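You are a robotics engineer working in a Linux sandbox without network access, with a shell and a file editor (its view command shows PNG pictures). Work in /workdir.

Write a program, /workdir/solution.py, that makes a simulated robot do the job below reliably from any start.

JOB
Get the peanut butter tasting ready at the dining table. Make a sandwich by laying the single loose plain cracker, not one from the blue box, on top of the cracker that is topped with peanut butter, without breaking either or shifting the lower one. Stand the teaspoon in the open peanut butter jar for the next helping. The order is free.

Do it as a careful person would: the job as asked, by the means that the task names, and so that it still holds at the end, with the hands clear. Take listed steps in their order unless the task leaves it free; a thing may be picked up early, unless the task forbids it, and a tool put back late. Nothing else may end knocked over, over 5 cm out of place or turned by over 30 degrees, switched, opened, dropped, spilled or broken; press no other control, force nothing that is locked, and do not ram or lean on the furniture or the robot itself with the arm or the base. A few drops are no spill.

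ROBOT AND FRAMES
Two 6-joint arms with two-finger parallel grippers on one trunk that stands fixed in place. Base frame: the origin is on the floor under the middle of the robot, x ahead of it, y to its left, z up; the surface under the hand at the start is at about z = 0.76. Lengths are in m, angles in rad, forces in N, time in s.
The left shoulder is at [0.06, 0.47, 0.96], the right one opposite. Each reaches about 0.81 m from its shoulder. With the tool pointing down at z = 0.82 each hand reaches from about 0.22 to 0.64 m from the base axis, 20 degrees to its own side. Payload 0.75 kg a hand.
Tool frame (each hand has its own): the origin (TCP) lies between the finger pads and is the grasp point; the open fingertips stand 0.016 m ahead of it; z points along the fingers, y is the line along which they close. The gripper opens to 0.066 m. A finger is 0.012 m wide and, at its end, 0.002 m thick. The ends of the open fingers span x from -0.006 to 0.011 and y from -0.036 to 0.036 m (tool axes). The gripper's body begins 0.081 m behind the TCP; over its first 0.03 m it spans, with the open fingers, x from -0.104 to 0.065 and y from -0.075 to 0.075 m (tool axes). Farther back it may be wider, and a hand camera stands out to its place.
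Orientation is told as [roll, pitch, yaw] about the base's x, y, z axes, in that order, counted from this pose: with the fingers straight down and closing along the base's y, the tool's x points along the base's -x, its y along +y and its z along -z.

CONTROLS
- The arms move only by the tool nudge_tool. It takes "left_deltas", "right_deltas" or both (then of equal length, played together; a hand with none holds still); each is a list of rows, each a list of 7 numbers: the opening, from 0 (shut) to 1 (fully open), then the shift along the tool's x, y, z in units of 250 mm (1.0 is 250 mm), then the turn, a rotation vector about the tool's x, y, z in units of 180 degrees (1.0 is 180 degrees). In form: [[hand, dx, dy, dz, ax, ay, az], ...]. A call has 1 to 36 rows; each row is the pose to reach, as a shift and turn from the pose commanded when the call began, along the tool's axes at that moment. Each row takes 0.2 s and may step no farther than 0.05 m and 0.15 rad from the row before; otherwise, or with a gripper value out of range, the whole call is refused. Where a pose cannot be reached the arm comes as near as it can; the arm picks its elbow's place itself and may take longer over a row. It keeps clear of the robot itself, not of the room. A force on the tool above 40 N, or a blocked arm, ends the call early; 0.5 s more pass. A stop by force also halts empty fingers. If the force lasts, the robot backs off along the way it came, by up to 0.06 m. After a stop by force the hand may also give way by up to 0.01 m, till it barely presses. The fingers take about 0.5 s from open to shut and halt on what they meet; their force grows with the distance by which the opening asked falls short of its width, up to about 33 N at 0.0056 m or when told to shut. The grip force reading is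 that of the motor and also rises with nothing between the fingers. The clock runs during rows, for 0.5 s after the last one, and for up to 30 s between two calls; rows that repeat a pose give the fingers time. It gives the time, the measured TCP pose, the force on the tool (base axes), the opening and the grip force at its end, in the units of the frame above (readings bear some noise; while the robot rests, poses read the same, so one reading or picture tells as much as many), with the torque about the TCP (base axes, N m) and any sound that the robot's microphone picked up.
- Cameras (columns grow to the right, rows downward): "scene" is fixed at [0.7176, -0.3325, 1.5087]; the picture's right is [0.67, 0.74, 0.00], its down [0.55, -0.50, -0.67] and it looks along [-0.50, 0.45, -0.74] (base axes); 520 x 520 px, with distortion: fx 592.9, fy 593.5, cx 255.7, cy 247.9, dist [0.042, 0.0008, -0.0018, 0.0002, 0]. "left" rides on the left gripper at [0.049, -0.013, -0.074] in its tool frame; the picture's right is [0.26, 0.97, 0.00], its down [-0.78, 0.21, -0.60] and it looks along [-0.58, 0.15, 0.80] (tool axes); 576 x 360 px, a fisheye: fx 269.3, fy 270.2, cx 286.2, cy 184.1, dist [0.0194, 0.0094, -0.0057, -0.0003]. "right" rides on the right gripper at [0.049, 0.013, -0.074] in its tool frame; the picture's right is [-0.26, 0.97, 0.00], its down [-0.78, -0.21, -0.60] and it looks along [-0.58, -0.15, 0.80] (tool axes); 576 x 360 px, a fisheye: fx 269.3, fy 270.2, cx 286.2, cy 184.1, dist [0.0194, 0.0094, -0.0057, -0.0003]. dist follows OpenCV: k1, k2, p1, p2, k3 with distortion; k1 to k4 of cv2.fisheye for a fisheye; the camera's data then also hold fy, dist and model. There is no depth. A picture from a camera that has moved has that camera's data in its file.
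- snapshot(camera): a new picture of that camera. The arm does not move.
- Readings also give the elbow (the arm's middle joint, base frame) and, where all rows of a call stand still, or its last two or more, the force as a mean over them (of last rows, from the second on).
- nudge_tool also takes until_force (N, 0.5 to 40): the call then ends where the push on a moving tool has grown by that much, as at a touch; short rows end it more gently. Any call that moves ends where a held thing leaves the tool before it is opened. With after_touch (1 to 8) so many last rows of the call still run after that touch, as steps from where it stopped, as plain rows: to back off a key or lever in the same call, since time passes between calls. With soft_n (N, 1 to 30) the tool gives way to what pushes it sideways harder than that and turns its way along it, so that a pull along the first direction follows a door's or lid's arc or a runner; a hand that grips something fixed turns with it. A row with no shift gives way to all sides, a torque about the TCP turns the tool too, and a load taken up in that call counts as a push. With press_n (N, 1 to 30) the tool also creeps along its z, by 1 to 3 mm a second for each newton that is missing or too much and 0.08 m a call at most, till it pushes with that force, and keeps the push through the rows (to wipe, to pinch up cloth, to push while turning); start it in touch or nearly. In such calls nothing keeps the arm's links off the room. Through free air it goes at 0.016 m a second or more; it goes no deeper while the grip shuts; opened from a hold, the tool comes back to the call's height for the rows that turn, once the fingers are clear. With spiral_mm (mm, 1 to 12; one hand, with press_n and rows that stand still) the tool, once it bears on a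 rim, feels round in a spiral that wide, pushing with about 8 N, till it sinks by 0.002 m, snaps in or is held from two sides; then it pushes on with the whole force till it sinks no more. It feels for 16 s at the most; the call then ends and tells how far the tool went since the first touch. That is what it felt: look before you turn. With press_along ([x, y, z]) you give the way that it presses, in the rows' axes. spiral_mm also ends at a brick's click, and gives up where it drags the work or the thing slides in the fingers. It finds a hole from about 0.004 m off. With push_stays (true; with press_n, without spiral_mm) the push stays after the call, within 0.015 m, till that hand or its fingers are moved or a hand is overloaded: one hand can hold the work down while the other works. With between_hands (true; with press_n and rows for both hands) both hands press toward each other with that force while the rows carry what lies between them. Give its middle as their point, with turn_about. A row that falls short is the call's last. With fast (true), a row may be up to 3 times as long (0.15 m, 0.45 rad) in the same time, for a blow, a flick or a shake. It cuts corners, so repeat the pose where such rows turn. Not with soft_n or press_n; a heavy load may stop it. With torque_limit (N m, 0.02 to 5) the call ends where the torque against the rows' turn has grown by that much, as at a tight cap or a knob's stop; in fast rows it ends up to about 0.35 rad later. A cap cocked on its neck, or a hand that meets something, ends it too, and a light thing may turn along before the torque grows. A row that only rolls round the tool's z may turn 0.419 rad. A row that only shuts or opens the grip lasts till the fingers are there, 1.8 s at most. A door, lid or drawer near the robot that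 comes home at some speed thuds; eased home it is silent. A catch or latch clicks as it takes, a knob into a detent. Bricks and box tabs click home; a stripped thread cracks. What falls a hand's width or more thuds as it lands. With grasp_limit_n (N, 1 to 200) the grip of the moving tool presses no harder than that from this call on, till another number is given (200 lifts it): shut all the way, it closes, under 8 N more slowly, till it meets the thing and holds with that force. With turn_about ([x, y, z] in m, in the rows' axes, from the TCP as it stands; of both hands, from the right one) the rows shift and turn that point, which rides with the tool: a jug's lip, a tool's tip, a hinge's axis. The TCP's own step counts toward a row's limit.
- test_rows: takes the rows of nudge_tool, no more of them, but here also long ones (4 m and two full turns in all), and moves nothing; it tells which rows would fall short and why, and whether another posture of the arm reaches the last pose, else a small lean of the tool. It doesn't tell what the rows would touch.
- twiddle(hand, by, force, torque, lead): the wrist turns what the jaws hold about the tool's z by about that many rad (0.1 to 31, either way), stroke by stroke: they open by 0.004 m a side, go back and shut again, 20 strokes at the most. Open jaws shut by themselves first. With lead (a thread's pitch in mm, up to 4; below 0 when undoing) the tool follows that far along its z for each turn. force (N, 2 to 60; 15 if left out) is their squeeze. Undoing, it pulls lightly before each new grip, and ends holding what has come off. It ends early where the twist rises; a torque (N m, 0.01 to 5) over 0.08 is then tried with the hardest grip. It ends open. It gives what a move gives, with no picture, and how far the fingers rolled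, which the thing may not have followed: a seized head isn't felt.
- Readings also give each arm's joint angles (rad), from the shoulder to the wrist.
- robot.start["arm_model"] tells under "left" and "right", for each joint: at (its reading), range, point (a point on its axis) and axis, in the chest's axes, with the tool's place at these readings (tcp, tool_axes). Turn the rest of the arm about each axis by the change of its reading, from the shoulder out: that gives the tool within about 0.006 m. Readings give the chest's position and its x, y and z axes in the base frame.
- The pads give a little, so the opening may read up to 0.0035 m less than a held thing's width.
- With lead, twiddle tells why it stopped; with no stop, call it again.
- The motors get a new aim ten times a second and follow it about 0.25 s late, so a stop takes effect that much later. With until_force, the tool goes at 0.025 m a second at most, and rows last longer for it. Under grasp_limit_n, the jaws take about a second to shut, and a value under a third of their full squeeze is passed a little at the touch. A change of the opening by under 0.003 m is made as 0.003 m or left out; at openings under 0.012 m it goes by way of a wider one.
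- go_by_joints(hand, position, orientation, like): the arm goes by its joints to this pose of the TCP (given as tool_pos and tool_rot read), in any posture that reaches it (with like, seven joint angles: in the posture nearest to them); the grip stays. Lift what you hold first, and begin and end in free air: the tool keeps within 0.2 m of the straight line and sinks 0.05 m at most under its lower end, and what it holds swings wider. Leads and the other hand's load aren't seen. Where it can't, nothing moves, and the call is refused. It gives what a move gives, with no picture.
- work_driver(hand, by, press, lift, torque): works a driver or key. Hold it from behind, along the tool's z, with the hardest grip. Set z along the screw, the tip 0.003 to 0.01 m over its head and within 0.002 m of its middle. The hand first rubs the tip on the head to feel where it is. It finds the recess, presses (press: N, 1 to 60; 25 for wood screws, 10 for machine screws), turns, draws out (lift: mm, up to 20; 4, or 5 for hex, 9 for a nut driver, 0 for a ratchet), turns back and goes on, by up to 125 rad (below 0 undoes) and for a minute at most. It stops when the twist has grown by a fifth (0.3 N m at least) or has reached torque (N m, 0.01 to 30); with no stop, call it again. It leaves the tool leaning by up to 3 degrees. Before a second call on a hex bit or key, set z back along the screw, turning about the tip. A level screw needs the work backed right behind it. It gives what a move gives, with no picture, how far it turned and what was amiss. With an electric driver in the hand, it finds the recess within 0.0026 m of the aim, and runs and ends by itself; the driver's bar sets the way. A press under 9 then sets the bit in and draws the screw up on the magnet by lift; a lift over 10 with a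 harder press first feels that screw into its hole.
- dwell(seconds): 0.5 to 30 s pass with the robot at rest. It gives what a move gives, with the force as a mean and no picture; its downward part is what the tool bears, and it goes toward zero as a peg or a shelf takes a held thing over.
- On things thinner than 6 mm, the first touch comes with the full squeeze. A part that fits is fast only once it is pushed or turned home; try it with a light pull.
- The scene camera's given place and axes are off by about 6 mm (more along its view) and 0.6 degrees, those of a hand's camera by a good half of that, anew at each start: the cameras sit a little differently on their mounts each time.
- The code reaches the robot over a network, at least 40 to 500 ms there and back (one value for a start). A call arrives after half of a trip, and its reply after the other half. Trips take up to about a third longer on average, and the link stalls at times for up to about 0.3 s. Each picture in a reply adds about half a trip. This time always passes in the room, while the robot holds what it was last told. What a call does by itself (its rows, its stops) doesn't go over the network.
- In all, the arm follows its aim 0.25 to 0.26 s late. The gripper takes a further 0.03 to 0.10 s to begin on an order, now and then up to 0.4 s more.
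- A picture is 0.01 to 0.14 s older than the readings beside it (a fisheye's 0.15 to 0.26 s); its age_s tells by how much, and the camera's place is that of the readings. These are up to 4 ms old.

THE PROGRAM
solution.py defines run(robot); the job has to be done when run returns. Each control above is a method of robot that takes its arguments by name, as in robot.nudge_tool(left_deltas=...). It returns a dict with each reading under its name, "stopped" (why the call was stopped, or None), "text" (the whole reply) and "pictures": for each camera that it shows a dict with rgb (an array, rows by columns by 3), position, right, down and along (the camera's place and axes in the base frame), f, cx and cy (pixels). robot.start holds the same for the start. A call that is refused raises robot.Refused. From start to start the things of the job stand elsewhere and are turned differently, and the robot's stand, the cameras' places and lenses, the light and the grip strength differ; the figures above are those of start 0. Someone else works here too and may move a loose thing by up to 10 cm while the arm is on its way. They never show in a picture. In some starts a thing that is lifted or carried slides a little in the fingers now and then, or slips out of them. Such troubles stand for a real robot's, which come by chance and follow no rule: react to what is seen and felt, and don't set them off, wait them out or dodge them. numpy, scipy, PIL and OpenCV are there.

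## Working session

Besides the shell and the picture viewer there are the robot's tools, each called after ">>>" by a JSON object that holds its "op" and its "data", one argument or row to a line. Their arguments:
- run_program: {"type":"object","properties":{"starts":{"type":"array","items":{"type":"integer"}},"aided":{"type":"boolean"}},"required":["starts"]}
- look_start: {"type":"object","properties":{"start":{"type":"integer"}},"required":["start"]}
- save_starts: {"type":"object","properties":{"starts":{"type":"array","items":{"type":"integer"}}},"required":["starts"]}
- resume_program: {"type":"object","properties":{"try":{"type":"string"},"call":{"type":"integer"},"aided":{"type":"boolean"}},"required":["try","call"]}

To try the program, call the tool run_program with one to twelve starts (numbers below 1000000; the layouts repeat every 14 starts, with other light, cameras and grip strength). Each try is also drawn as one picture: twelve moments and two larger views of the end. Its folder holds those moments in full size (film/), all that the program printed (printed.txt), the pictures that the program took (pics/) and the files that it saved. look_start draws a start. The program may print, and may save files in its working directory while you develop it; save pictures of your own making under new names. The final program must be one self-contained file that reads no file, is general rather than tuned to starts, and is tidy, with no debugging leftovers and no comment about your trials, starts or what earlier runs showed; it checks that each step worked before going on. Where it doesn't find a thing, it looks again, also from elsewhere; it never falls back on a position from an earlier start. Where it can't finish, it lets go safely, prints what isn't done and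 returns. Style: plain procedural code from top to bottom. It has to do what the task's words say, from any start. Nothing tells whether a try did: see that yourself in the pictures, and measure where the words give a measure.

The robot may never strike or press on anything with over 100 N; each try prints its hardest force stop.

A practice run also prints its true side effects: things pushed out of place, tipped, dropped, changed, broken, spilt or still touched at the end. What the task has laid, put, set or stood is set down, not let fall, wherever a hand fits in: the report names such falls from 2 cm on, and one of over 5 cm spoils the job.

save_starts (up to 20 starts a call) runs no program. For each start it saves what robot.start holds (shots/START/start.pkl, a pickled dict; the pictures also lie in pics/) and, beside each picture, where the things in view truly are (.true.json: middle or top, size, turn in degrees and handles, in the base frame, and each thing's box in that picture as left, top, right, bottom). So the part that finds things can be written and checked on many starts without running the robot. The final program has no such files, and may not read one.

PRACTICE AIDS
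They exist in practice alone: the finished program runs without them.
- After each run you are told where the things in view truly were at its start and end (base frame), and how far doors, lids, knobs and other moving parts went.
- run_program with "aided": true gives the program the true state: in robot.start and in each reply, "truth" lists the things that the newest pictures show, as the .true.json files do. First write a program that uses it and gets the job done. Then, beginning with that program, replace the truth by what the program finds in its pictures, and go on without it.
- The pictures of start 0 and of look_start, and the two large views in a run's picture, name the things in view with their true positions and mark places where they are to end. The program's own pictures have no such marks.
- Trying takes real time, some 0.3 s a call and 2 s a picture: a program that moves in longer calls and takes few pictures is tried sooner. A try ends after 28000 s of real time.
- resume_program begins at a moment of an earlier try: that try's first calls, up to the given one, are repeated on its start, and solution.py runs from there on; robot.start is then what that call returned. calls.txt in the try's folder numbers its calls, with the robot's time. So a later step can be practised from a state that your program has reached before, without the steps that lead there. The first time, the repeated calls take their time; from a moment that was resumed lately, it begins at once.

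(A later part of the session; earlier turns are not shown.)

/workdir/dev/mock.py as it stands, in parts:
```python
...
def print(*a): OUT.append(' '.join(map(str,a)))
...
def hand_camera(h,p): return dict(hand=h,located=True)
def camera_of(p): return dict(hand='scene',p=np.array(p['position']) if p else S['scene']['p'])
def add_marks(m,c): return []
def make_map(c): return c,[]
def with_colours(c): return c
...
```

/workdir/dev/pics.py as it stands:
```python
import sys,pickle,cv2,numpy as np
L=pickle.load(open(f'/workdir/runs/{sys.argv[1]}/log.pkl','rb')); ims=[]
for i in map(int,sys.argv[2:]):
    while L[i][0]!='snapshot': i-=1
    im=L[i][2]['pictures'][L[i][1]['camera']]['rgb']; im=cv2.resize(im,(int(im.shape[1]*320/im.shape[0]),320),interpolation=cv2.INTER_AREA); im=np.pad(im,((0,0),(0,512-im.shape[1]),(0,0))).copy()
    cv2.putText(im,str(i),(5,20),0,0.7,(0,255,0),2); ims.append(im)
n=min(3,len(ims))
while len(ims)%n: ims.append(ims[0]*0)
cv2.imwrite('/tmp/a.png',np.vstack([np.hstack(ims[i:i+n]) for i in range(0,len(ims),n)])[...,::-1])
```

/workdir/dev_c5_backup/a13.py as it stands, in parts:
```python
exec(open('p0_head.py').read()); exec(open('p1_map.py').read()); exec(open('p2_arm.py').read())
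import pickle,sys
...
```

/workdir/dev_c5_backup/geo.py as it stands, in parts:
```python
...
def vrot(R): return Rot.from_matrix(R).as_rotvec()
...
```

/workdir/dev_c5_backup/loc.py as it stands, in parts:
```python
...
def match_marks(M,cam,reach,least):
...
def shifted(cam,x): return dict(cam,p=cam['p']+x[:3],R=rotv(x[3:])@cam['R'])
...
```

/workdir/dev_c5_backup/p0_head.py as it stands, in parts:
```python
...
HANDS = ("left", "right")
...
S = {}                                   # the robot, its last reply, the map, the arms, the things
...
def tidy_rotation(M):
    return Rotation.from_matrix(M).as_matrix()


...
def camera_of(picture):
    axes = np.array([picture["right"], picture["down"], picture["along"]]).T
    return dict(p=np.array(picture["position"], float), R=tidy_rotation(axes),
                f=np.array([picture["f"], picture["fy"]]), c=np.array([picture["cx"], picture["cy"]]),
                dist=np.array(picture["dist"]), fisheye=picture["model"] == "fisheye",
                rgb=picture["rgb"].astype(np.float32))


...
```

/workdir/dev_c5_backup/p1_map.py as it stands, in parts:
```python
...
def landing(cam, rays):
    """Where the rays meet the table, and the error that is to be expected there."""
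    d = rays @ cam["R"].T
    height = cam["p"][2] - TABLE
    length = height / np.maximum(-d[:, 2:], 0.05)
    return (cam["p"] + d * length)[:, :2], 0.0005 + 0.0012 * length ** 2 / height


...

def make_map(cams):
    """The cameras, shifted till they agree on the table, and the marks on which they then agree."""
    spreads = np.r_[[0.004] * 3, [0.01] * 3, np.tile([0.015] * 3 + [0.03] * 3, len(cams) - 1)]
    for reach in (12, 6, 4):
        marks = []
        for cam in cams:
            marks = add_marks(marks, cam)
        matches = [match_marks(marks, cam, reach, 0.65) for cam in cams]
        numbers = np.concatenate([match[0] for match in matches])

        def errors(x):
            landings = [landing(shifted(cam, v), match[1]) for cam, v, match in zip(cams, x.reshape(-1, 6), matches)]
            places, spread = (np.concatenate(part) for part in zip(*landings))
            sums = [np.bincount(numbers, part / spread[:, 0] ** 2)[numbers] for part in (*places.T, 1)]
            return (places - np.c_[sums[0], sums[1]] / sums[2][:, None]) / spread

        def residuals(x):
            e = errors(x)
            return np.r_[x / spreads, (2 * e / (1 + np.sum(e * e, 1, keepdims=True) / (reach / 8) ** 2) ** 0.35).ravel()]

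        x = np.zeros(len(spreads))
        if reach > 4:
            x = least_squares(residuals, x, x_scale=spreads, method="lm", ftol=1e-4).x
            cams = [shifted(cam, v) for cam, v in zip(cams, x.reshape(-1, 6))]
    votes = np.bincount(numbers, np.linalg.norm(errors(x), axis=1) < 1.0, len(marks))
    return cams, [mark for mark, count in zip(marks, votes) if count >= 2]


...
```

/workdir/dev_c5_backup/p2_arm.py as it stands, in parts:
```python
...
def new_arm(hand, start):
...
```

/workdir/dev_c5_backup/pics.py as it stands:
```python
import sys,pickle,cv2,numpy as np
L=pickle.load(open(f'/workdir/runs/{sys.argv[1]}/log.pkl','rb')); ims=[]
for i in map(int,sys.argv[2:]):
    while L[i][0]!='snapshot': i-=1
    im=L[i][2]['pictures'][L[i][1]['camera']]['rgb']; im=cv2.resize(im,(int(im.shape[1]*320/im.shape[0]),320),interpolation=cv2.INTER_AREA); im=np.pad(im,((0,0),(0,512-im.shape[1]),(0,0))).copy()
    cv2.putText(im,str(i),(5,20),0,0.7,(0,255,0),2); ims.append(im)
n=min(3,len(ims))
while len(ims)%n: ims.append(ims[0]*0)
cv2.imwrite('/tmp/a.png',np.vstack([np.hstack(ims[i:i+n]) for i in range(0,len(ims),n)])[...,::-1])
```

```bash
cd /workdir && for s in 4 8; do echo == $s; grep -E "PLAN|STOPPED|NO |grip|held|inhand|DIP|SOUND|pivot|handle in|TRUTH teasp" runs/024_start$s/dbg.txt | cut -c1-150 | head -70; done
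```

```text
== 4
[26|7] PLAN cracker ('right', array([9., 0.]))
[51|17] grip 0.053 2.7 [-0.6  1.3  0.4]
[58|19]    STOPPED stopped in row 16 (right hand): the held thing left the tool; the commanded pose is now the measured one
[63|23] PLAN cracker ('right', array([24.,  0.]))
[76|33] grip 0.053 3.6 [-0.8  2.5 -0.1]
[84|38]    STOPPED stopped in row 8 (right hand): the held thing left the tool; the commanded pose is now the measured one
[89|42] PLAN cracker ('right', array([23.1,  0. ]))
[104|52] grip 0.053 2.6 [-1.4 -0.5 -0. ]
[107|53]    STOPPED stopped in row 8 (right hand): the held thing left the tool; the commanded pose is now the measured one
[112|57] PLAN cracker ('right', array([ 24.1, -12. ]))
[128|67] grip 0.053 3.2 [ 0.9  0.6 -0.5]
[136|72]    STOPPED stopped in row 11 (right hand): the held thing left the tool; the commanded pose is now the measured one
[142|76] PLAN cracker ('right', array([ 24.9, -12. ]))
[155|83] grip 0.053 4.8 [-1.   0.  -0.6]
[163|89] held [-0.3  0.1 -1.4] [-0.2 -1.5  0. ] 0.76 true in tool [ 0.3 -2.5  8.5] yaw 111.0 tilt 3 open 0.053
[182|100] PLAN spoon ('right', 27, 1)
[215|116] grip 0.0074 26.9 [0.9 2.5 0.5]
[218|117] DIP [300.   0.]
[230|122] pivot 4 [57.6 69.9] [4. 4.] [57.6 69.9]
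[230|122] inhand true in tool [-24.8   0.2  32.6] yaw 103.0 tilt 95 open 0.0074
[241|130] pivot -54 [10.5 31.5] [  2. -54.] [23.3 31.5]
[241|130] inhand true in tool [-24.8   2.   30.9] yaw 99.0 tilt 91 open 0.0074
[241|130] TRUTH teaspoon centre=[0.379, -0.039, 0.845] yaw=99.0 tilt=91 foot_top_z=[0.775, 0.914] handles=[[0.378, -0.039, 0.864]]
[255|136] handle in jar [84.8 16.1] [85.4 46.8]
[258|140] TRUTH teaspoon centre=[0.369, -0.028, 0.829] yaw=-49.0 tilt=69 foot_top_z=[0.76, 0.897] handles=[[0.364, -0.022, 0.847]]
== 8
[35|8] PLAN cracker ('right', array([282., -12.]))
[61|16] PLAN cracker ('right', array([281.2,   0. ]))
[79|27] grip 0.0529 3.4 [-2.   0.1 -1. ]
[91|33] held [-1.8  0.3  3.1] [-0.7 -2.8 -0.2] 0.8 true in tool [20.9  1.8 12.8] yaw 160.0 tilt 1 open 0.0529
[109|43] PLAN spoon ('left', 12, -1)
[148|60] grip 0.0077 22.0 [ 2.6 -1.6 -2.1]
[150|61] DIP [60. 10.]
[166|66] pivot -2 [75.7 41.2] [ -2. -50.] [75.7 54. ]
[166|66] inhand true in tool [ 42.5 -22.9  -3.1] yaw 39.0 tilt 82 open 0.0077
[175|72] pivot -46 [21.3 49.2] [-60. -46.] [37.4 49.2]
[181|73] DIP [60. 10.]
[182|77] pivot 0 [58.2 49. ] [  0. -12.] [58.2 57.1]
[182|77] inhand true in tool [ 42.2 -22.5  -3.2] yaw 36.0 tilt 84 open 0.0077
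[192|83] pivot -46 [19.3 52.4] [-60. -46.] [36.8 52.4]
[197|84] DIP [60. 10.]
[198|88] pivot 0 [64.7 47.8] [  0. -48.] [64.7 56.7]
[198|88] inhand true in tool [ 43.2 -23.   -3.1] yaw 41.0 tilt 83 open 0.0077
[208|94] pivot -46 [17.9 52.6] [-60. -46.] [30.5 52.6]
[213|95] DIP [60. 10.]
[215|99] pivot 0 [60.6 51.7] [ 0. -8.] [60.6 57.5]
[215|99] inhand true in tool [ 43.5 -23.2  -2.9] yaw 39.0 tilt 83 open 0.0077
[224|105] pivot -46 [20.7 52.8] [-60. -46.] [38.2 52.8]
[230|106] DIP [60. 10.]
[231|110] pivot 0 [59.6 48.6] [  0. -46.] [59.6 59.9]
[231|110] inhand true in tool [ 43.4 -22.7  -3.3] yaw 40.0 tilt 84 open 0.0077
[240|116] pivot -46 [16.6 50.1] [-60. -46.] [31.7 50.1]
[246|117] DIP [60. 10.]
[247|121] pivot 0 [57.3 51. ] [  0. -48.] [57.3 59.8]
[247|121] inhand true in tool [ 43.5 -22.4  -3.8] yaw 39.0 tilt 83 open 0.0077
[256|127] pivot -46 [19.  45.6] [-60. -44.] [37.4 46.5]
[262|128] DIP [60. 10.]
[263|132] pivot -2 [55.8 49.4] [  0. -48.] [55.9 58.5]
[263|132] inhand true in tool [ 43.3 -22.2  -3. ] yaw 36.0 tilt 84 open 0.0077
[273|138] pivot -46 [15.  51.8] [-58. -46.] [31.1 51.8]
[322|150] handle in jar [11.1 20.1] [14.6 21.8]
[326|154] PLAN spoon ('right', 12, -1)
[394|181] PLAN spoon ('left', 12, -1)
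[433|198] grip 0.0076 22.2 [ 3.2 -1.5  2.8]
[435|199] DIP [60. 10.]
[451|204] pivot 0 [54.4 53.5] [ 0. -4.] [54.4 56.2]
[451|204] inhand true in tool [ 44.7 -24.8  -3.2] yaw 43.0 tilt 82 open 0.0076
[461|210] pivot -44 [ 1.3 48. ] [-60. -44.] [26.5 48. ]
[466|211] DIP [60. 10.]
[468|215] pivot -2 [56.9 55.2] [-2. -2.] [56.9 55.2]
[468|215] inhand true in tool [ 45.3 -24.2  -3. ] yaw 44.0 tilt 82 open 0.0076
[477|221] pivot -48 [15.9 50.3] [-60. -46.] [29.4 52.2]
[483|222] DIP [60. 10.]
[484|226] pivot 0 [57.2 50.8] [  0. -12.] [57.2 55.6]
[484|226] inhand true in tool [ 45.1 -24.1  -2.7] yaw 39.0 tilt 84 open 0.0076
[493|232] pivot -44 [ 1.7 54.2] [-60. -44.] [31.9 54.2]
[499|233] DIP [60. 10.]
[500|237] pivot 0 [59.5 52.9] [ 0. -8.] [59.5 59.4]
[500|237] inhand true in tool [ 44.  -24.3  -2.6] yaw 33.0 tilt 84 open 0.0076
[510|243] pivot -46 [ 2.7 48.9] [-60. -46.] [27.  48.9]
[515|244] DIP [60. 10.]
[516|248] pivot 0 [58.  56.4] [ 0. -8.] [58.  59.5]
[516|248] inhand true in tool [ 44.2 -24.3  -2.5] yaw 34.0 tilt 84 open 0.0076
[526|254] pivot -46 [ 4.  46.3] [-60. -46.] [30.7 46.3]
[531|255] DIP [60. 10.]
[533|259] pivot -2 [52.4 60.8] [ 0. -2.] [55.9 60.8]
[533|259] inhand true in tool [ 44.2 -24.5  -2.6] yaw 36.0 tilt 84 open 0.0076
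[543|265] pivot -46 [15.5 52. ] [-60. -46.] [43. 52.]
[548|266] DIP [60. 10.]
[549|270] pivot 2 [55.4 55.7] [ 2. -2.] [55.4 60.8]
[549|270] inhand true in tool [ 44.  -25.   -2.9] yaw 23.0 tilt 86 open 0.0076
[559|276] pivot -46 [ 3.8 51.5] [-60. -46.] [29.2 51.5]
[607|288] handle in jar [ 4. 19.] [17.3 19. ]
[671|310] TRUTH teaspoon centre=[0.349, 0.014, 0.767] yaw=-77.0 tilt=0 foot_top_z=[0.76, 0.774] handles=[[0.345, 0.033, 0.767]]
```

```bash
cd /workdir && awk -F'[|\\]]' '$2>=43 && $2<=78' runs/024_start8/dbg.txt | cut -c1-200; cd dev; python3 - <<'E'
import pickle
L=pickle.load(open('/workdir/runs/024_start8/log.pkl','rb'))
for i in range(60,78):
    n,kw,r=L[i]
    print(i,n,{k:(len(v) if isinstance(v,list) else v) for k,v in kw.items()},r.get('clock'),r.get('left_tool_pos'),r.get('left_contact_force'), [ (t['centre'],t['yaw'],t['tilt']) for t in r.get('truth') or [] if t['name']=='teaspoon'], r.get('cam',{}).get('tool',{}).get('left',[0])[0])
E
python3 pics.py 024_start8 64 65 66 71 72 75
```

```text
[109|43]    seen right 72 [ 4.1  5.  -3.9] [-0.1  0.1  0.3] err [-11.   -4.3  46.3  50.7 -59.7 -25.7  19.7  -6.7   3.2  -0.7]
[109|43] sight jar 3 [351.8 126.8   0. ] 0.98 err [ 22.8 -17.2   0. ]
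[109|43] sight spoon 3 [375.5  -3.7 283.1] 0.69 err [ 22.5 -16.7  -0.9]
[109|43] sandwich seen [0.85, 0.16, 0.84]
[109|43] PLAN spoon ('left', 12, -1)
[115|46]    seen right 87 [0.2 1.  0.7] [ 0.2 -0.2  0.7] err [ -6.2  -5.   40.   54.4 -53.7 -30.4  20.3  -6.8   1.8  -0.7]
[135|50]    seen left 5 [-1.7  6.8 10.5] [ 0.9 -0.4  0.4] err [-12.9 -11.2  45.5  39.2  -6.6  -1.2  28.3 -17.3   2.6  -0. ]
[135|50] handle [-3.5 -0.   0.1] 0.7 err [ 19.  -16.7  -0.7]
[137|52]    NOT located left
[137|52] handle [-0.7  1.8 -0.3] 0.72 err [ 18.3 -14.9  -1. ]
[140|53]    settle [-3.1 -2.  -0.2] [-0.1 -0.3 -0.2] [2.4, -5.7, 4.8]
[141|54]    settle [-0.7  0.   0.4] [-0.  -0.  -0.1] [-12.3, 19.4, 2.3]
[142|55]    down 0.001 [-0.  -0.7 -0.8] [-9.5, 13.4, 4.8]
[144|56]    down 0.0035 [ 1.1 -0.  -2.4] [0.2, 0.5, 7.5]
[145|57]    down 0.006 [ 1.5 -0.7 -2.2] [2.2, -4.5, 11.3]
[146|59]    NOT located left
[146|59] handle [-0.7  1.6  0.3] 0.71 err [ 17.6 -13.4  -0.7]
[148|60] grip 0.0077 22.0 [ 2.6 -1.6 -2.1]
[148|60]    touch -2.097129210276494
[150|61] DIP [60. 10.]
[166|64]    NOT located left
[166|66]    seen right 87 [ 0.2 -0.2  0. ] [-0.  0.  0.] err [ -5.9  -4.2  39.6  54.  -53.2 -30.3  20.5  -7.    1.8  -0.7]
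[166|66] sight jar 2 [351.  128.5   0. ] 0.96 err [ 22.  -15.5   0. ]
[166|66] pivot -2 [75.7 41.2] [ -2. -50.] [75.7 54. ]
[166|66] inhand true in tool [ 42.5 -22.9  -3.1] yaw 39.0 tilt 82 open 0.0077
[168|67]    settle [ 0.2 -0.2  1.6] [ 0.  -0.1 -0.2] [0.1, -2.1, 4.6]
[175|72]    seen right 81 [ 0.1 -0.1 -0.1] [-0.  0.  0.] err [ -5.8  -3.8  39.5  54.  -53.  -30.4  20.6  -7.    1.8  -0.7]
[175|72] pivot -46 [21.3 49.2] [-60. -46.] [37.4 49.2]
[181|73] DIP [60. 10.]
[182|75]    NOT located left
[182|77]    seen right 83 [ 0.1 -0.1  0. ] [0. 0. 0.] err [ -5.8  -3.4  39.3  54.2 -52.8 -30.4  20.6  -7.1   1.8  -0.7]
[182|77] sight jar 2 [351.3 128.3   0. ] 0.91 err [ 22.3 -15.7   0. ]
[182|77] pivot 0 [58.2 49. ] [  0. -12.] [58.2 57.1]
[182|77] inhand true in tool [ 42.2 -22.5  -3.2] yaw 36.0 tilt 84 open 0.0077
[185|78]    settle [ 0.4  0.2 -1.8] [0.1 0.1 0.1] [-3.7, 1.6, 4.1]
60 nudge_tool {'left_deltas': 3, 'grasp_limit_n': 200} 148.0 [0.3414, 0.0528, 0.7789] [-3.4, 4.1, -0.6] [([0.353, 0.013, 0.767], -77.0, 1)] 0
61 nudge_tool {'left_deltas': 8} 150.3 [0.3411, 0.0553, 0.8148] [0.5, 0.5, -10.4] [([0.352, 0.015, 0.803], -77.0, 1)] 0
62 nudge_tool {'left_deltas': 36} 158.4 [0.2834, 0.1097, 0.9253] [15.8, -15.2, -3.8] [([0.253, 0.123, 0.961], 149.0, 58)] 0
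63 nudge_tool {'left_deltas': 32} 165.5 [0.3206, 0.1378, 1.0054] [14.8, -8.2, -7.2] [([0.331, 0.137, 0.967], 40.0, 82)] 0
64 snapshot {'camera': 'left'} None None None [([0.331, 0.137, 0.967], 39.0, 82)] [0.34985693 0.12456575 1.00982057]
65 snapshot {'camera': 'scene'} None None None [([0.331, 0.137, 0.967], 39.0, 82)] [0.34985693 0.12456575 1.00982057]
66 snapshot {'camera': 'right'} None None None [([0.331, 0.137, 0.967], 39.0, 82)] [0.34985693 0.12456575 1.00982057]
67 nudge_tool {'left_deltas': 4} 168.4 [0.3205, 0.1395, 0.9919] [0.1, -2.1, 4.6] [([0.331, 0.138, 0.953], 39.0, 83)] 0
68 nudge_tool {'left_deltas': 8} 170.8 [0.3208, 0.1397, 0.9574] [-1.5, 0.1, 5.5] [([0.331, 0.137, 0.918], 39.0, 84)] 0
69 nudge_tool {'left_deltas': 10} 173.5 [0.321, 0.1396, 0.9028] [-11.5, 3.9, 7.4] [([0.332, 0.137, 0.863], 41.0, 83)] 0
70 nudge_tool {'left_deltas': 5} 175.2 [0.3199, 0.1401, 0.8809] [-10.8, 5.6, 7.6] [([0.332, 0.137, 0.841], 39.0, 84)] 0
71 snapshot {'camera': 'scene'} None None None [([0.332, 0.137, 0.841], 39.0, 84)] [0.34992736 0.12635981 0.88670424]
72 snapshot {'camera': 'right'} None None None [([0.332, 0.137, 0.841], 39.0, 84)] [0.34992736 0.12635981 0.88670424]
73 nudge_tool {'left_deltas': 19} 180.8 [0.3203, 0.1402, 0.9996] [-1.1, -0.6, -10.1] [([0.33, 0.138, 0.961], 42.0, 83)] 0
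74 nudge_tool {'left_deltas': 3} 182.2 [0.3205, 0.1399, 1.0017] [-3.7, 0.6, -8.6] [([0.33, 0.138, 0.963], 37.0, 84)] 0
75 snapshot {'camera': 'left'} None None None [([0.331, 0.138, 0.963], 36.0, 84)] [0.35026491 0.12681081 1.00646634]
76 snapshot {'camera': 'scene'} None None None [([0.331, 0.138, 0.963], 36.0, 84)] [0.35026491 0.12681081 1.00646634]
77 snapshot {'camera': 'right'} None None None [([0.331, 0.138, 0.964], 36.0, 84)] [0.35026491 0.12681081 1.00646634]
```

View /tmp/a.png

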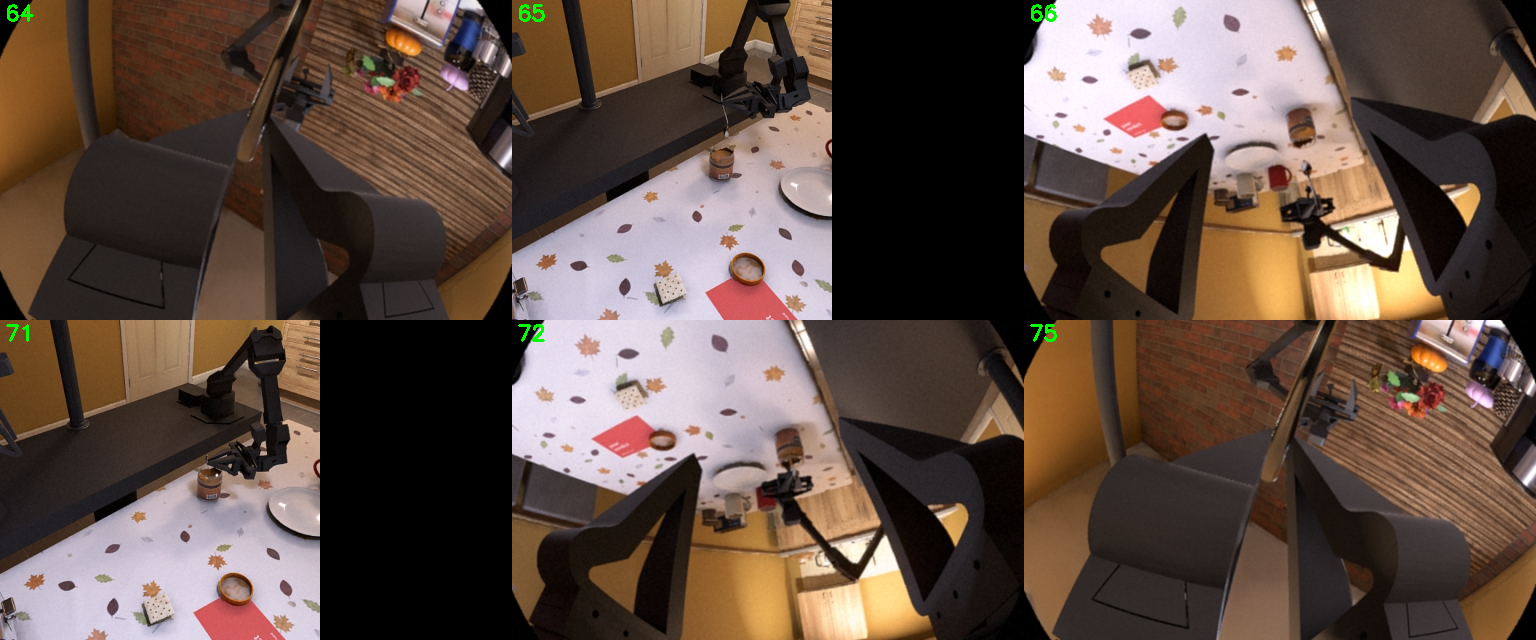

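```bash
cd /workdir && head -22 runs/024_start8/dbg.txt | cut -c1-200; head -12 runs/020_start8/dbg.txt | cut -c1-200; for d in runs/020_* runs/022* runs/023* runs/024*; do echo $d $(grep -m1 "sight topped 1" $d/dbg.txt | sed 's/.*err//') $(grep -m1 "sight jar" $d/dbg.txt | sed 's/.*err//') $(grep -m1 "sight topped 3" $d/dbg.txt | sed 's/.*err//'); done
```

```text
[0|0]    seen left 31 [34.6 -6.4 -4.5] [-0.4  2.5  0.8] err [-48.5  31.9  -8.8  41.9  -7.5 -29.5  17.7  -6.4   3.6   0.4]
[0|0]    seen right 23 [ 24.2  -8.  -11.2] [2.4 0.6 1.7] err [-38.3  15.4   4.8  35.7 -45.  -59.6  10.8  -6.7  -4.5  -0.5]
[0|0] sight topped 1 [ 546.5 -222.1  250. ] 0.9 err [22.5 -5.1  3. ]
[25|7]    seen left 34 [ 2.4 -8.9 -5.3] [-0.5  1.  -0.6] err [-27.6  18.1   0.8  50.5   3.9 -11.9  26.9 -12.7  -0.1  -0. ]
[25|7]    seen right 34 [ 9.7  0.9 -3.8] [1.5 1.4 0.6] err [ -6.8   2.    7.5  58.7 -33.  -28.7  29.5 -11.2  -8.9  -0.9]
[25|7]    seen left 79 [-2.3 -7.4 -6.5] [-0.1 -0.3 -0.5] err [-25.1  16.9  11.   53.9  -8.  -23.9  24.1 -19.4  -3.5  -0.4]
[25|7]    seen right 80 [-8.8  2.8  1.1] [-0.3  0.1 -0.7] err [-10.5  -2.9   9.   51.2 -27.  -20.   21.8  -6.1  -8.   -0.8]
[25|7] sight jar 3 [351.8 126.5   0. ] 0.97 err [ 22.8 -17.5   0. ]
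[25|7] sight spoon 3 [375.5  -3.7 283.1] 0.69 err [ 22.5 -16.7  -0.9]
[25|7] sight topped 3 [ 538.8 -225.6  248.6] 1.01 err [14.8 -8.6  1.6]
[25|7] sight plain 3 [465.8 -26.2  12. ] 0.82 err [ 18.8 -13.2   0. ]
[35|8] PLAN cracker ('right', array([282., -12.]))
[55|12]    seen right 17 [ -2.  -11.9   5.8] [-0.5 -0.  -0.2] err [-19.9 -14.7  62.   46.9 -60.4 -30.4  18.5 -10.1   6.    0.5]
[55|12] close [465.3 -26.1  11.7  -2.4   2.1  -0.4] 0.85 err [ 18.3 -13.1  -0.3]
[58|14]    seen right 6 [-0.7 -0.4  1.3] [ 0.1 -0.1  0.1] err [-19.7 -16.   68.   47.  -67.3 -32.7  18.2 -10.3   8.    0.7]
[58|14] close [477.8 -68.5  12.2  -3.4  -3.9  -2.2] 0.6 err [24.8 -3.5  1.2]
[61|16]    seen right 16 [-0.5 -0.5 -1.1] [-0.  0.  0.] err [-19.9 -14.6  67.8  47.1 -67.4 -33.1  17.7 -10.8   7.8   0.7]
[61|16] close [471.1 -78.3  11.2  -2.9  -0.4  -0.6] 0.81 err [ 18.1 -13.3   0.2]
[61|16] TRUTH plain cracker centre=[0.453, -0.065, 0.762] yaw=101.0 tilt=0 foot_top_z=[0.76, 0.764]
[61|16] TRUTH topped cracker centre=[0.524, -0.217, 0.762] yaw=-113.0 tilt=0 foot_top_z=[0.76, 0.764]
[61|16] PLAN cracker ('right', array([281.2,   0. ]))
[65|18]    seen right 22 [0.7 0.6 1. ] [ 0.  -0.2 -0.3] err [-18.6 -14.5  52.2  44.6 -55.1 -25.7  17.4 -11.5   4.5   0.3]
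[0|0]    seen left 31 [5.9 0.2 1.2] [-0.1  2.3  0.8] err [-15.8   5.8  -0.7  36.   13.    1.2   4.2  -0.6   1.5]
[0|0]    seen right 32 [ 1.4 -4.1 -0.3] [2.7 1.2 1.4] err [-12.1  -4.    1.8  47.9 -21.2 -24.    1.5  -4.8  -2.9]
[0|0] sight topped 3 [ 524.9 -217.4  250.4] 0.97 err [ 0.9 -0.4  3.4]
[0|0] sight jar 3 [331.3 143.    0. ] 1.09 err [ 2.3 -1.   0. ]
[0|0] sight plain 3 [448.8 -14.2  12. ] 0.84 err [ 1.8 -1.2  0. ]
[0|0] sight spoon 3 [354.8  10.8 283.4] 0.87 err [ 1.8 -2.2 -0.6]
[28|6]    seen left 59 [-1.9 -1.  -0.6] [-0.6 -0.3  0.1] err [-17.2  -4.3   2.9  43.3  11.4   1.9   4.3  -1.5   0.3]
[28|7]    seen right 55 [-0.4  1.1 -0.4] [0.1 0.3 0.2] err [ -8.4  -4.1   1.4  51.4 -16.6 -22.    2.3  -4.3  -3.4]
[28|7] sight topped 3 [ 524.9 -217.4  250.4] 1.02 err [ 0.9 -0.4  3.4]
[28|7] sight plain 3 [448.8 -13.8  12. ] 0.84 err [ 1.8 -0.8  0. ]
[28|7] sight jar 3 [331.7 141.6   0. ] 1.01 err [ 2.7 -2.4  0. ]
[28|7] sight spoon 3 [357.    8.1 282.8] 0.66 err [ 4.  -4.9 -1.2]
runs/020_start2 [-5.5 -3.5 0. ] [-3.8 -3.6 1.6]
runs/020_start3 [-1.8 3.3 0. ] [-0.9 3.6 1.2]
runs/020_start4 [-4.5 -5.3 0. ] [-3.8 -2.8 -2.3]
runs/020_start5 [0. 1.5 0. ] [ 4.1 -0.7 -1.1]
runs/020_start6 [-2.2 -2. 0. ] [ 0.1 -3.5 1.1]
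runs/020_start7 [ 0. -2. 0.] [-3.1 1.2 -1.8]
runs/020_start8 [ 2.3 -1. 0. ] [ 0.9 -0.4 3.4]
runs/020_start9 [4.7 4. 0. ] [2.4 1.9 1.1]
runs/022_start10 [-1.5 -0.5 2.3] [-0.5 -2.5 0. ] [-0.7 -1.5 1.9]
runs/023_start4 [-7.3 -1.4 -2.3] [-1.2 -2.7 0. ] [-1.4 2.2 0.4]
runs/024_start4 [-7.3 -1.4 -2.3] [-1.7 -2.8 0. ] [-1.8 2.1 0.4]
runs/024_start8 [22.5 -5.1 3. ] [ 22.8 -17.5 0. ] [14.8 -8.6 1.6]
```

```bash
cd /workdir/dev && grep -n "def " p1_old.txt; sed -n '/^def settle_scene/,/^def mount_of/p;/^def make_map/,/^def mount_of/p;/^def align/,/^def mount_of/p' p1_old.txt; sed -n '/^def set_up/,/^def [a-z]*[^p](/p' p5_old.txt | head -50; grep -l make_map c*.py
```

```text
9:def print_view(cam):
15:def map_points(cells):
19:def add_marks(marks, cam):
36:def match_marks(marks, cam, reach, least):
53:def mark_errors(cam, points, rays):
61:def locate(marks, cam, doubt):
67:    def fit(use, start):
71:    def misses(v):
91:def true_scene_camera(scene, hand_cams):
99:    def residuals(x):
112:def mount_of(hand, picture):
126:    def contrast(offsets, grey, gap):
def set_up(robot):
    """Take the hands to their lookouts and map the table. Gives the pictures from there."""
    S.clear()
    S.update(robot=robot, reply=robot.start, things={}, edge=AREA[2], tried=[])
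    for hand in HANDS:
        S[hand] = new_arm(hand, robot.start)
    note_shapes()
    S["scene"] = camera_of(robot.start["pictures"]["scene"])
    S["marks"] = add_marks([], S["scene"])
    first = [hand_camera(hand, robot.start["pictures"][hand]) for hand in HANDS]
    if sight("topped", [with_colours(S["scene"])]) is not None:
        S["edge"] = S["things"].pop("topped")[1] - 0.17
    for hand in HANDS:
        go_to_lookout(hand)
    pictures = {name: robot.snapshot(camera=name)["pictures"][name] for name in ("scene", *HANDS)}
    cams = [camera_of(pictures["scene"])] + [hand_camera(hand, pictures[hand]) for hand in HANDS] + first
    cams, S["marks"] = make_map([cam for cam in cams if cam.get("located", True)])
    S["scene"] = cams[0]
    for hand in HANDS:
        S[hand]["doubt"] = S[hand]["doubt"] + FIRST_DOUBT / 9
    return [with_colours(cam) for cam in [S["scene"]] + [hand_camera(hand, pictures[hand]) for hand in HANDS]]


def run(robot):
```

```bash
cd /workdir/dev && sed -n 91,110p p1_old.txt; cat > d3.py <<'E'
import pickle,glob,re,cv2,numpy as np,sys,multiprocessing as mp
for f in ('p0_head','p1_map','p2_arm','p3_plan','p4_find'): exec(open(f+'.py').read())
cv2.setNumThreads(1); np.set_printoptions(precision=1,suppress=True,linewidth=200)
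def dbg(*a): pass
if len(sys.argv)>1: exec(open(sys.argv[1]).read())
def load():
    out={}
    for d in sorted(glob.glob('/workdir/runs/0[2-9][0-9]_*')+glob.glob('/workdir/runs/019_*')):
        try: L=pickle.load(open(d+'/log.pkl','rb'))
        except Exception: continue
        k=[i for i in range(len(L)) if L[i][0]=='snapshot'][:3]
        if len(k)<3 or k[2]-k[0]!=2: continue
        pics={L[i][1]['camera']:L[i][2]['pictures'][L[i][1]['camera']] for i in k}
        if len(pics)<3: continue
        tr={t['name']:t for i in [0]+k for t in L[i][2]['truth']}
        out[int(d.split('start')[-1])]=(L[0][2],L[k[0]-1][2],pics,tr)
    return out
def errs(cam,tr):
    c=with_colours(cam); e=[]
    for n,f in (('topped cracker',find_topped),('peanut butter jar',find_jar),('plain cracker',find_plain)):
        t=np.array(tr[n]['centre']); p,s=f([c],t,0.04); e.append((p[:2]-t[:2])*1000)
    return np.array(e)
def setup(start,reply,pictures):
    S.clear(); S.update(reply=start,things={})
    for hand in HANDS: S[hand]=new_arm(hand,start)
    S["scene"]=camera_of(start["pictures"]["scene"]); S["marks"]=add_marks([],S["scene"])
    first=[hand_camera(h,start["pictures"][h]) for h in HANDS]
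    S['reply']=reply
    cams=[camera_of(pictures["scene"])]+[hand_camera(h,pictures[h]) for h in HANDS]+first
    cams,S["marks"]=make_map([c for c in cams if c.get("located",True)])
    return cams[0]
def one(kv):
    n,(start,reply,pictures,tr)=kv
    cam=globals().get('setup2',setup)(start,reply,pictures)
    return n,errs(camera_of(pictures['scene']),tr),errs(cam,tr),len(S['marks'])
import os
if not os.path.exists('setups.pkl'): pickle.dump(load(),open('setups.pkl','wb'))
with mp.Pool(2) as P: R=P.map(one,sorted(pickle.load(open('setups.pkl','rb')).items()),1)
for n,a,b,m in R: print(n,'raw',a.ravel(),' map',b.ravel(),m)
print('rms raw',np.sqrt(np.mean([r[1]**2 for r in R])).round(2),'map',np.sqrt(np.mean([r[2]**2 for r in R])).round(2),'spread',np.sqrt(np.mean([(r[2]-r[2].mean(0))**2 for r in R])).round(2))
E
time python3 d3.py
```

```text
def true_scene_camera(scene, hand_cams):
    """The scene camera, its tilt corrected by what the hand cameras see of the same table."""
    marks = add_marks([], scene)
    spread = np.array([0.007] * 3 + [0.045] * 3)
    fits = [(cam, locate(marks, cam, np.diag(2 * spread ** 2))) for cam in hand_cams]
    fits = [(cam, fit, rays_to(scene, fit["points"])) for cam, fit in fits if fit]
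    spreads = np.r_[[0.007] * 6, np.tile(spread, len(fits))]

    def residuals(x):
        moved, parts = shifted(scene, x[:6]), [x / spreads]
        for k, (cam, fit, rays) in enumerate(fits, 1):
            d = rays @ moved["R"].T
            points = moved["p"] + d * (TABLE - moved["p"][2]) / d[:, 2:]
            e = mark_errors(shifted(cam, x[6 * k:6 * k + 6]), points, fit["rays"])
            parts.append((2 * e / (1 + np.sum(e * e, 1, keepdims=True) / 0.36) ** 0.35).ravel())
        return np.concatenate(parts)

    start = np.concatenate([np.zeros(6)] + [fit["x"] for _, fit, _ in fits])
    return shifted(scene, least_squares(residuals, start, x_scale=spreads, method="lm").x[:6])

0 raw [-1.6  2.4 -2.7 -1.8  1.2  0.4]  map [-4.6 -1.8 -4.5 -8.3 -1.2 -3.4] 126
1 raw [11.2 -6.  10.  -7.7 11.2 -5.8]  map [ 12.8  -6.4  13.  -10.5  13.4  -6.2] 130
2 raw [-12.  -13.7 -11.5 -10.  -13.8 -12.6]  map [-6.3 -6.3 -9.2 -6.2 -7.2 -6.4] 107
3 raw [4.1 4.4 1.7 4.2 4.8 4.2]  map [ 2.  -2.3  2.5 -4.3  3.8 -2.4] 132
4 raw [-7.  -1.3 -9.  -2.3 -7.8 -3.8]  map [-0.5  2.8 -2.   0.3  1.8  1.6] 127
5 raw [ -8.2 -12.1 -11.2  -7.2 -13.8 -12.6]  map [-1.9 -1.9 -6.3  0.5 -5.2 -3.2] 119
6 raw [ -2.9 -12.1  -3.7 -11.2  -3.2 -11.6]  map [-5.4 -7.6 -4.3 -8.  -5.2 -7.2] 159
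7 raw [ 4.3 10.1  7.2  4.   8.2  9.8]  map [-0.5 10.3  3.   3.5  3.2  8.8] 136
8 raw [ 21.8  -5.7  28.  -13.2  24.8  -8.2]  map [ 14.6  -9.3  24.  -18.5  18.8 -13.2] 143
9 raw [ -1.2  -3.7 -22.7  14.5  -2.2  -3.2]  map [  0.3  -3.2 -20.5  13.3   0.2  -2.8] 94
10 raw [-1.5 -0.5 -3.3  2.2 -1.8 -0.2]  map [-0.4 -1.6 -0.7 -2.3 -0.2 -2.2] 142
11 raw [ 0.5 -1.1 -0.3 -1.  -0.2 -1.8]  map [-7.1 -0.3 -6.3 -3.  -6.2 -1.6] 151
12 raw [ 1.3 -3.9  0.  -0.5 -0.2 -3.2]  map [ 5.6 10.   4.3  6.5  6.2  7.8] 130
13 raw [-1.7  1.6 -3.   2.  -2.2  1.2]  map [0.5 2.8 0.5 1.5 0.8 2.6] 126
rms raw 8.62 map 7.37 spread 2.84
real	0m43.762s
user	1m17.953s
sys	0m4.645s
```

```bash
cd /workdir/dev && cat > /tmp/v1.py <<'E'
import os
SP=eval(os.environ.get('SP','(0.004,0.008,0.009,0.045)')); WT=float(os.environ.get('WT',2))
def make_map(cams, given):
    """The cameras, shifted till they agree on the table, and the marks on which they then agree."""
    spreads = np.repeat(list(SP[:2]) + list(SP[2:]) * (len(cams) - 1), 3)
    for reach in (12, 6, 4):
        marks = []
        for cam in cams:
            marks = add_marks(marks, cam)
        matches = [match_marks(marks, cam, reach, 0.65) for cam in cams]
        numbers = np.concatenate([match[0] for match in matches])
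        so_far = np.concatenate([np.r_[cam["p"] - old["p"], vrot(cam["R"] @ old["R"].T)] for cam, old in zip(cams, given)])

        def errors(x):
            landings = [landing(shifted(cam, v), match[1]) for cam, v, match in zip(cams, x.reshape(-1, 6), matches)]
            places, spread = (np.concatenate(part) for part in zip(*landings))
            sums = [np.bincount(numbers, part / spread[:, 0] ** 2)[numbers] for part in (*places.T, 1)]
            return (places - np.c_[sums[0], sums[1]] / sums[2][:, None]) / spread

        def residuals(x):
            e = errors(x)
            return np.r_[(so_far + x) / spreads, (WT * e / (1 + np.sum(e * e, 1, keepdims=True) / (reach / 8) ** 2) ** 0.35).ravel()]

        x = np.zeros(len(spreads))
        if reach > 4:
            x = least_squares(residuals, x, x_scale=spreads, method="lm", ftol=1e-6).x
            cams = [shifted(cam, v) for cam, v in zip(cams, x.reshape(-1, 6))]
    votes = np.bincount(numbers, np.linalg.norm(errors(x), axis=1) < 1.0, len(marks))
    if os.environ.get('V'): print((so_far*1000).round().astype(int))
    return cams, [mark for mark, count in zip(marks, votes) if count >= 2]
def setup2(start,reply,pictures):
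    S.clear(); S.update(reply=start,things={})
    for hand in HANDS: S[hand]=new_arm(hand,start)
    S["scene"]=camera_of(start["pictures"]["scene"]); S["marks"]=add_marks([],S["scene"])
    first=[hand_camera(h,start["pictures"][h]) for h in HANDS]
    S['reply']=reply
    cams=[camera_of(pictures["scene"])]+[hand_camera(h,pictures[h]) for h in HANDS]+first
    given=[camera_of(p) for p in [pictures[n] for n in ('scene',*HANDS)]+[start['pictures'][h] for h in HANDS]]
    ok=[c.get('located',True) for c in cams]
    cams,S["marks"]=make_map([c for c,k in zip(cams,ok) if k],[c for c,k in zip(given,ok) if k])
    return cams[0]
E
V=1 python3 d3.py /tmp/v1.py
```

```text
[  2   0   1  -5   7  -4  -4  -8  -4 -35   7 -20  -1   4  -8 -46 -37  27  -1  -2  -2 -17  42 -16  -3   4 -10 -47 -38  29]
[ -2   3   1  -9   4  -2   3  -3   1  60 -41 -10   1  -3   2  28  26   0   3  -3  -3  38 -48 -25   2  -6   5  26  37   3]
[  1   0  -6  15  -6  -3  -6   4  10 -21 -34  14   1  -4   5   7  36 -22  -5   2   6 -30  -7  -1   4  -4   4 -15  19 -33]
[ -1  -2   3  -3   8  -1   2  -1  -1   8 -21  16   4   7  -8 -36 -52  52  -1   1  -3  -2 -29   6   0   2  -9 -16 -34  53]
[  0   0  -2   0  -1 -10  -1   2   0 -16  -3  34   3  -3   3 -65 -45  88  -2  -3  -1 -17  -8  30   0   1   5 -39   1  88]
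[  1   0  -2   4   2  -4  -3   0  -2 -44  33  10  -1  -3   4 -12  -7  22  -1   3   8   3  59  12   1  -1   1  -9  -6  21]
[  -3   -3    3    8   -2    7    5    7   -3  131  -49  -40    1    5    5   36   -9  -52   -1   -3   -6   63 -103  -40    8    5    1   20  -28  -51]
[ -4   2   3   0   0  -4   4  -7   4 -81  12   9   3  -4  -1 -17   6  26   9   1   7 -61  58   9   3  -1   1 -10  17  29]
[  2   2  -4  10  -5  -2   3  -3  -3  72  24   6 -12  -3   9  89   4  24   4  -1  -7  77 -28  30  -3  -2  11 100  -8  14]
[ -1   0   1   2  -7   1  -2  -5   3   6  13 -45   1   3  -2 -27 -25  28   5   1   5  12  39 -40   2   3  -6 -10 -37  25]
[  0   0   1   9  -1   4   1  -1  -2  82 -12 -13  -2   1  -3 -61 -15 -61   3  -4  -3  45 -55  14   0   6  -4 -92 -36 -58]
[ -4   3   4  -5  18   0   6  -8   1 -37  28   6   2  -2  -1  50   4  14   9   0   0  -4  39  12   3  -5   3  46  21  22]
[ -2   0  -1  -1   0  -3   0  -2  -4 -24  59  12  -1  -6   2 -36   8  54   7   8   0  32  64  24   1  -2   3 -37   6  43]
[ -1  -1  -1   0  -2   3   0   5   1  40  22   1   2  -6  -1 -43  12 -42   2   2   3  42 -13  14   1   3   0 -64 -14 -47]
0 raw [-1.6  2.4 -2.7 -1.8  1.2  0.4]  map [-5.1  0.6 -4.5 -3.3 -2.8 -0.2] 132
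1 raw [11.2 -6.  10.  -7.7 11.2 -5.8]  map [ 5.9 -1.3  5.5 -0.8  5.2 -1.2] 128
2 raw [-12.  -13.7 -11.5 -10.  -13.8 -12.6]  map [-1.4 -2.6 -3.5 -3.  -1.6 -2.4] 103
3 raw [4.1 4.4 1.7 4.2 4.8 4.2]  map [ 0.   0.7 -0.3  0.3  0.8  0.8] 131
4 raw [-7.  -1.3 -9.  -2.3 -7.8 -3.8]  map [-1.2  0.7 -3.2 -0.8 -0.2 -1.2] 124
5 raw [ -8.2 -12.1 -11.2  -7.2 -13.8 -12.6]  map [ 2.   1.4 -1.3  4.3 -0.8  0.8] 120
6 raw [ -2.9 -12.1  -3.7 -11.2  -3.2 -11.6]  map [ 0.5 -2.  -0.5 -0.8 -0.2 -1.8] 161
7 raw [ 4.3 10.1  7.2  4.   8.2  9.8]  map [-5.3  2.7 -2.2 -1.2 -2.8  3.2] 142
8 raw [ 21.8  -5.7  28.  -13.2  24.8  -8.2]  map [ 2.3 -3.2  5.2 -3.7  3.8 -2.8] 142
9 raw [ -1.2  -3.7 -22.7  14.5  -2.2  -3.2]  map [  1.3   1.2 -15.5  18.7   1.4   3.8] 97
10 raw [-1.5 -0.5 -3.3  2.2 -1.8 -0.2]  map [-2.1  0.1 -2.2  2.3 -1.8  0.2] 142
11 raw [ 0.5 -1.1 -0.3 -1.  -0.2 -1.8]  map [-2.6 -2.5 -0.5 -2.8 -2.2 -2.4] 150
12 raw [ 1.3 -3.9  0.  -0.5 -0.2 -3.2]  map [ 6.   0.4  1.2 -1.3  4.2 -1.8] 133
13 raw [-1.7  1.6 -3.   2.  -2.2  1.2]  map [ 0.4  1.4 -0.7  0.5  0.2  0.8] 122
rms raw 8.62 map 3.64 spread 2.31
```

```bash
cd /workdir/dev && python3 - <<'E'
s=open('p1_map.py').read()
s=s.replace('''def make_map(cams):
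    """The cameras, shifted till they agree on the table, and the marks on which they then agree."""
    spreads = np.r_[[0.004] * 3, [0.01] * 3, np.tile([0.015] * 3 + [0.03] * 3, len(cams) - 1)]
''','''def make_map(cams):
    """The cameras, shifted till they agree on the table, and the marks on which they then agree."""
    spreads = np.repeat([0.004, 0.008] + [0.007, 0.05] * (len(cams) - 1), 3)
''')
s=s.replace('''        numbers = np.concatenate([match[0] for match in matches])
''','''        numbers = np.concatenate([match[0] for match in matches])
        so_far = np.concatenate([np.r_[cam["p"] - cam["given p"], vrot(cam["R"] @ cam["given R"].T)] for cam in cams])
''')
s=s.replace('''            return np.r_[x / spreads, (2 * e / (1 + np.sum(e * e, 1, keepdims=True) / (reach / 8) ** 2) ** 0.35).ravel()]
''','''            e = 2 * e / (1 + np.sum(e * e, 1, keepdims=True) / (reach / 8) ** 2) ** 0.35
            return np.r_[(so_far + x) / spreads, e.ravel()]
''').replace("ftol=1e-4","ftol=1e-6").replace('cam["given p"]','cam["given"][0]').replace('cam["given R"]','cam["given"][1]')
open('p1_map.py','w').write(s)
s=open('p0_head.py').read()
s=s.replace('''    axes = np.array([picture["right"], picture["down"], picture["along"]]).T
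    return dict(p=np.array(picture["position"], float), R=tidy_rotation(axes),
                f=np.array([picture["f"], picture["fy"]]), c=np.array([picture["cx"], picture["cy"]]),
                dist=np.array(picture["dist"]), fisheye=picture["model"] == "fisheye",
                rgb=picture["rgb"].astype(np.float32))''','''    p = np.array(picture["position"], float)
    R = tidy_rotation(np.array([picture["right"], picture["down"], picture["along"]]).T)
    return dict(p=p, R=R, given=(p, R), rgb=picture["rgb"].astype(np.float32),
                f=np.array([picture["f"], picture["fy"]]), c=np.array([picture["cx"], picture["cy"]]),
                dist=np.array(picture["dist"]), fisheye=picture["model"] == "fisheye")''')
open('p0_head.py','w').write(s)
import pickle,cv2,numpy as np
D=pickle.load(open('setups.pkl','rb'))[9]
print(D[3]['peanut butter jar'])
cv2.imwrite('/tmp/a.png',cv2.resize(D[2]['scene']['rgb'],None,fx=1.5,fy=1.5)[...,::-1])
E
python3 d3.py | cut -c40- | tail -15
```

```text
{'name': 'peanut butter jar', 'centre': [0.485, 0.05, 0.808], 'size': [0.072, 0.071, 0.096], 'yaw': 94.0, 'tilt': 0, 'foot_top_z': [0.76, 0.856]}
map [-4.6  0.6 -4.  -2.8 -2.6 -0.2] 134
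map [ 4.7 -0.5  4.3  0.2  3.8 -0.6] 129
2.6]  map [-0.8 -2.1 -3.  -3.  -0.8 -2.2] 102
0.6  1.4 -0.7  1.2  0.2  1.8] 134
map [-1.8  0.2 -3.5 -1.  -0.8 -1.4] 125
2.6]  map [ 2.3  1.8 -0.5  4.3 -0.2  1.2] 119
1.6]  map [ 1.  -2.2  0.  -0.8  0.2 -1.8] 160
map [-5.5  2.1 -2.5 -1.7 -3.2  2.6] 136
8.2]  map [ 1.3 -2.4  3.7 -2.5  2.8 -1.8] 144
3.2]  map [  1.5   1.6 -15.5  18.8   1.8   4.2] 96
 map [-2.7  0.1 -2.7  2.3 -2.6  0.6] 143
 map [-2.3 -2.6 -0.5 -3.  -1.8 -2.4] 150
 map [ 5.  -1.1  0.3 -2.2  2.8 -3.2] 128
 map [-0.1  1.1 -1.3  0.  -0.2  0.6] 122
```

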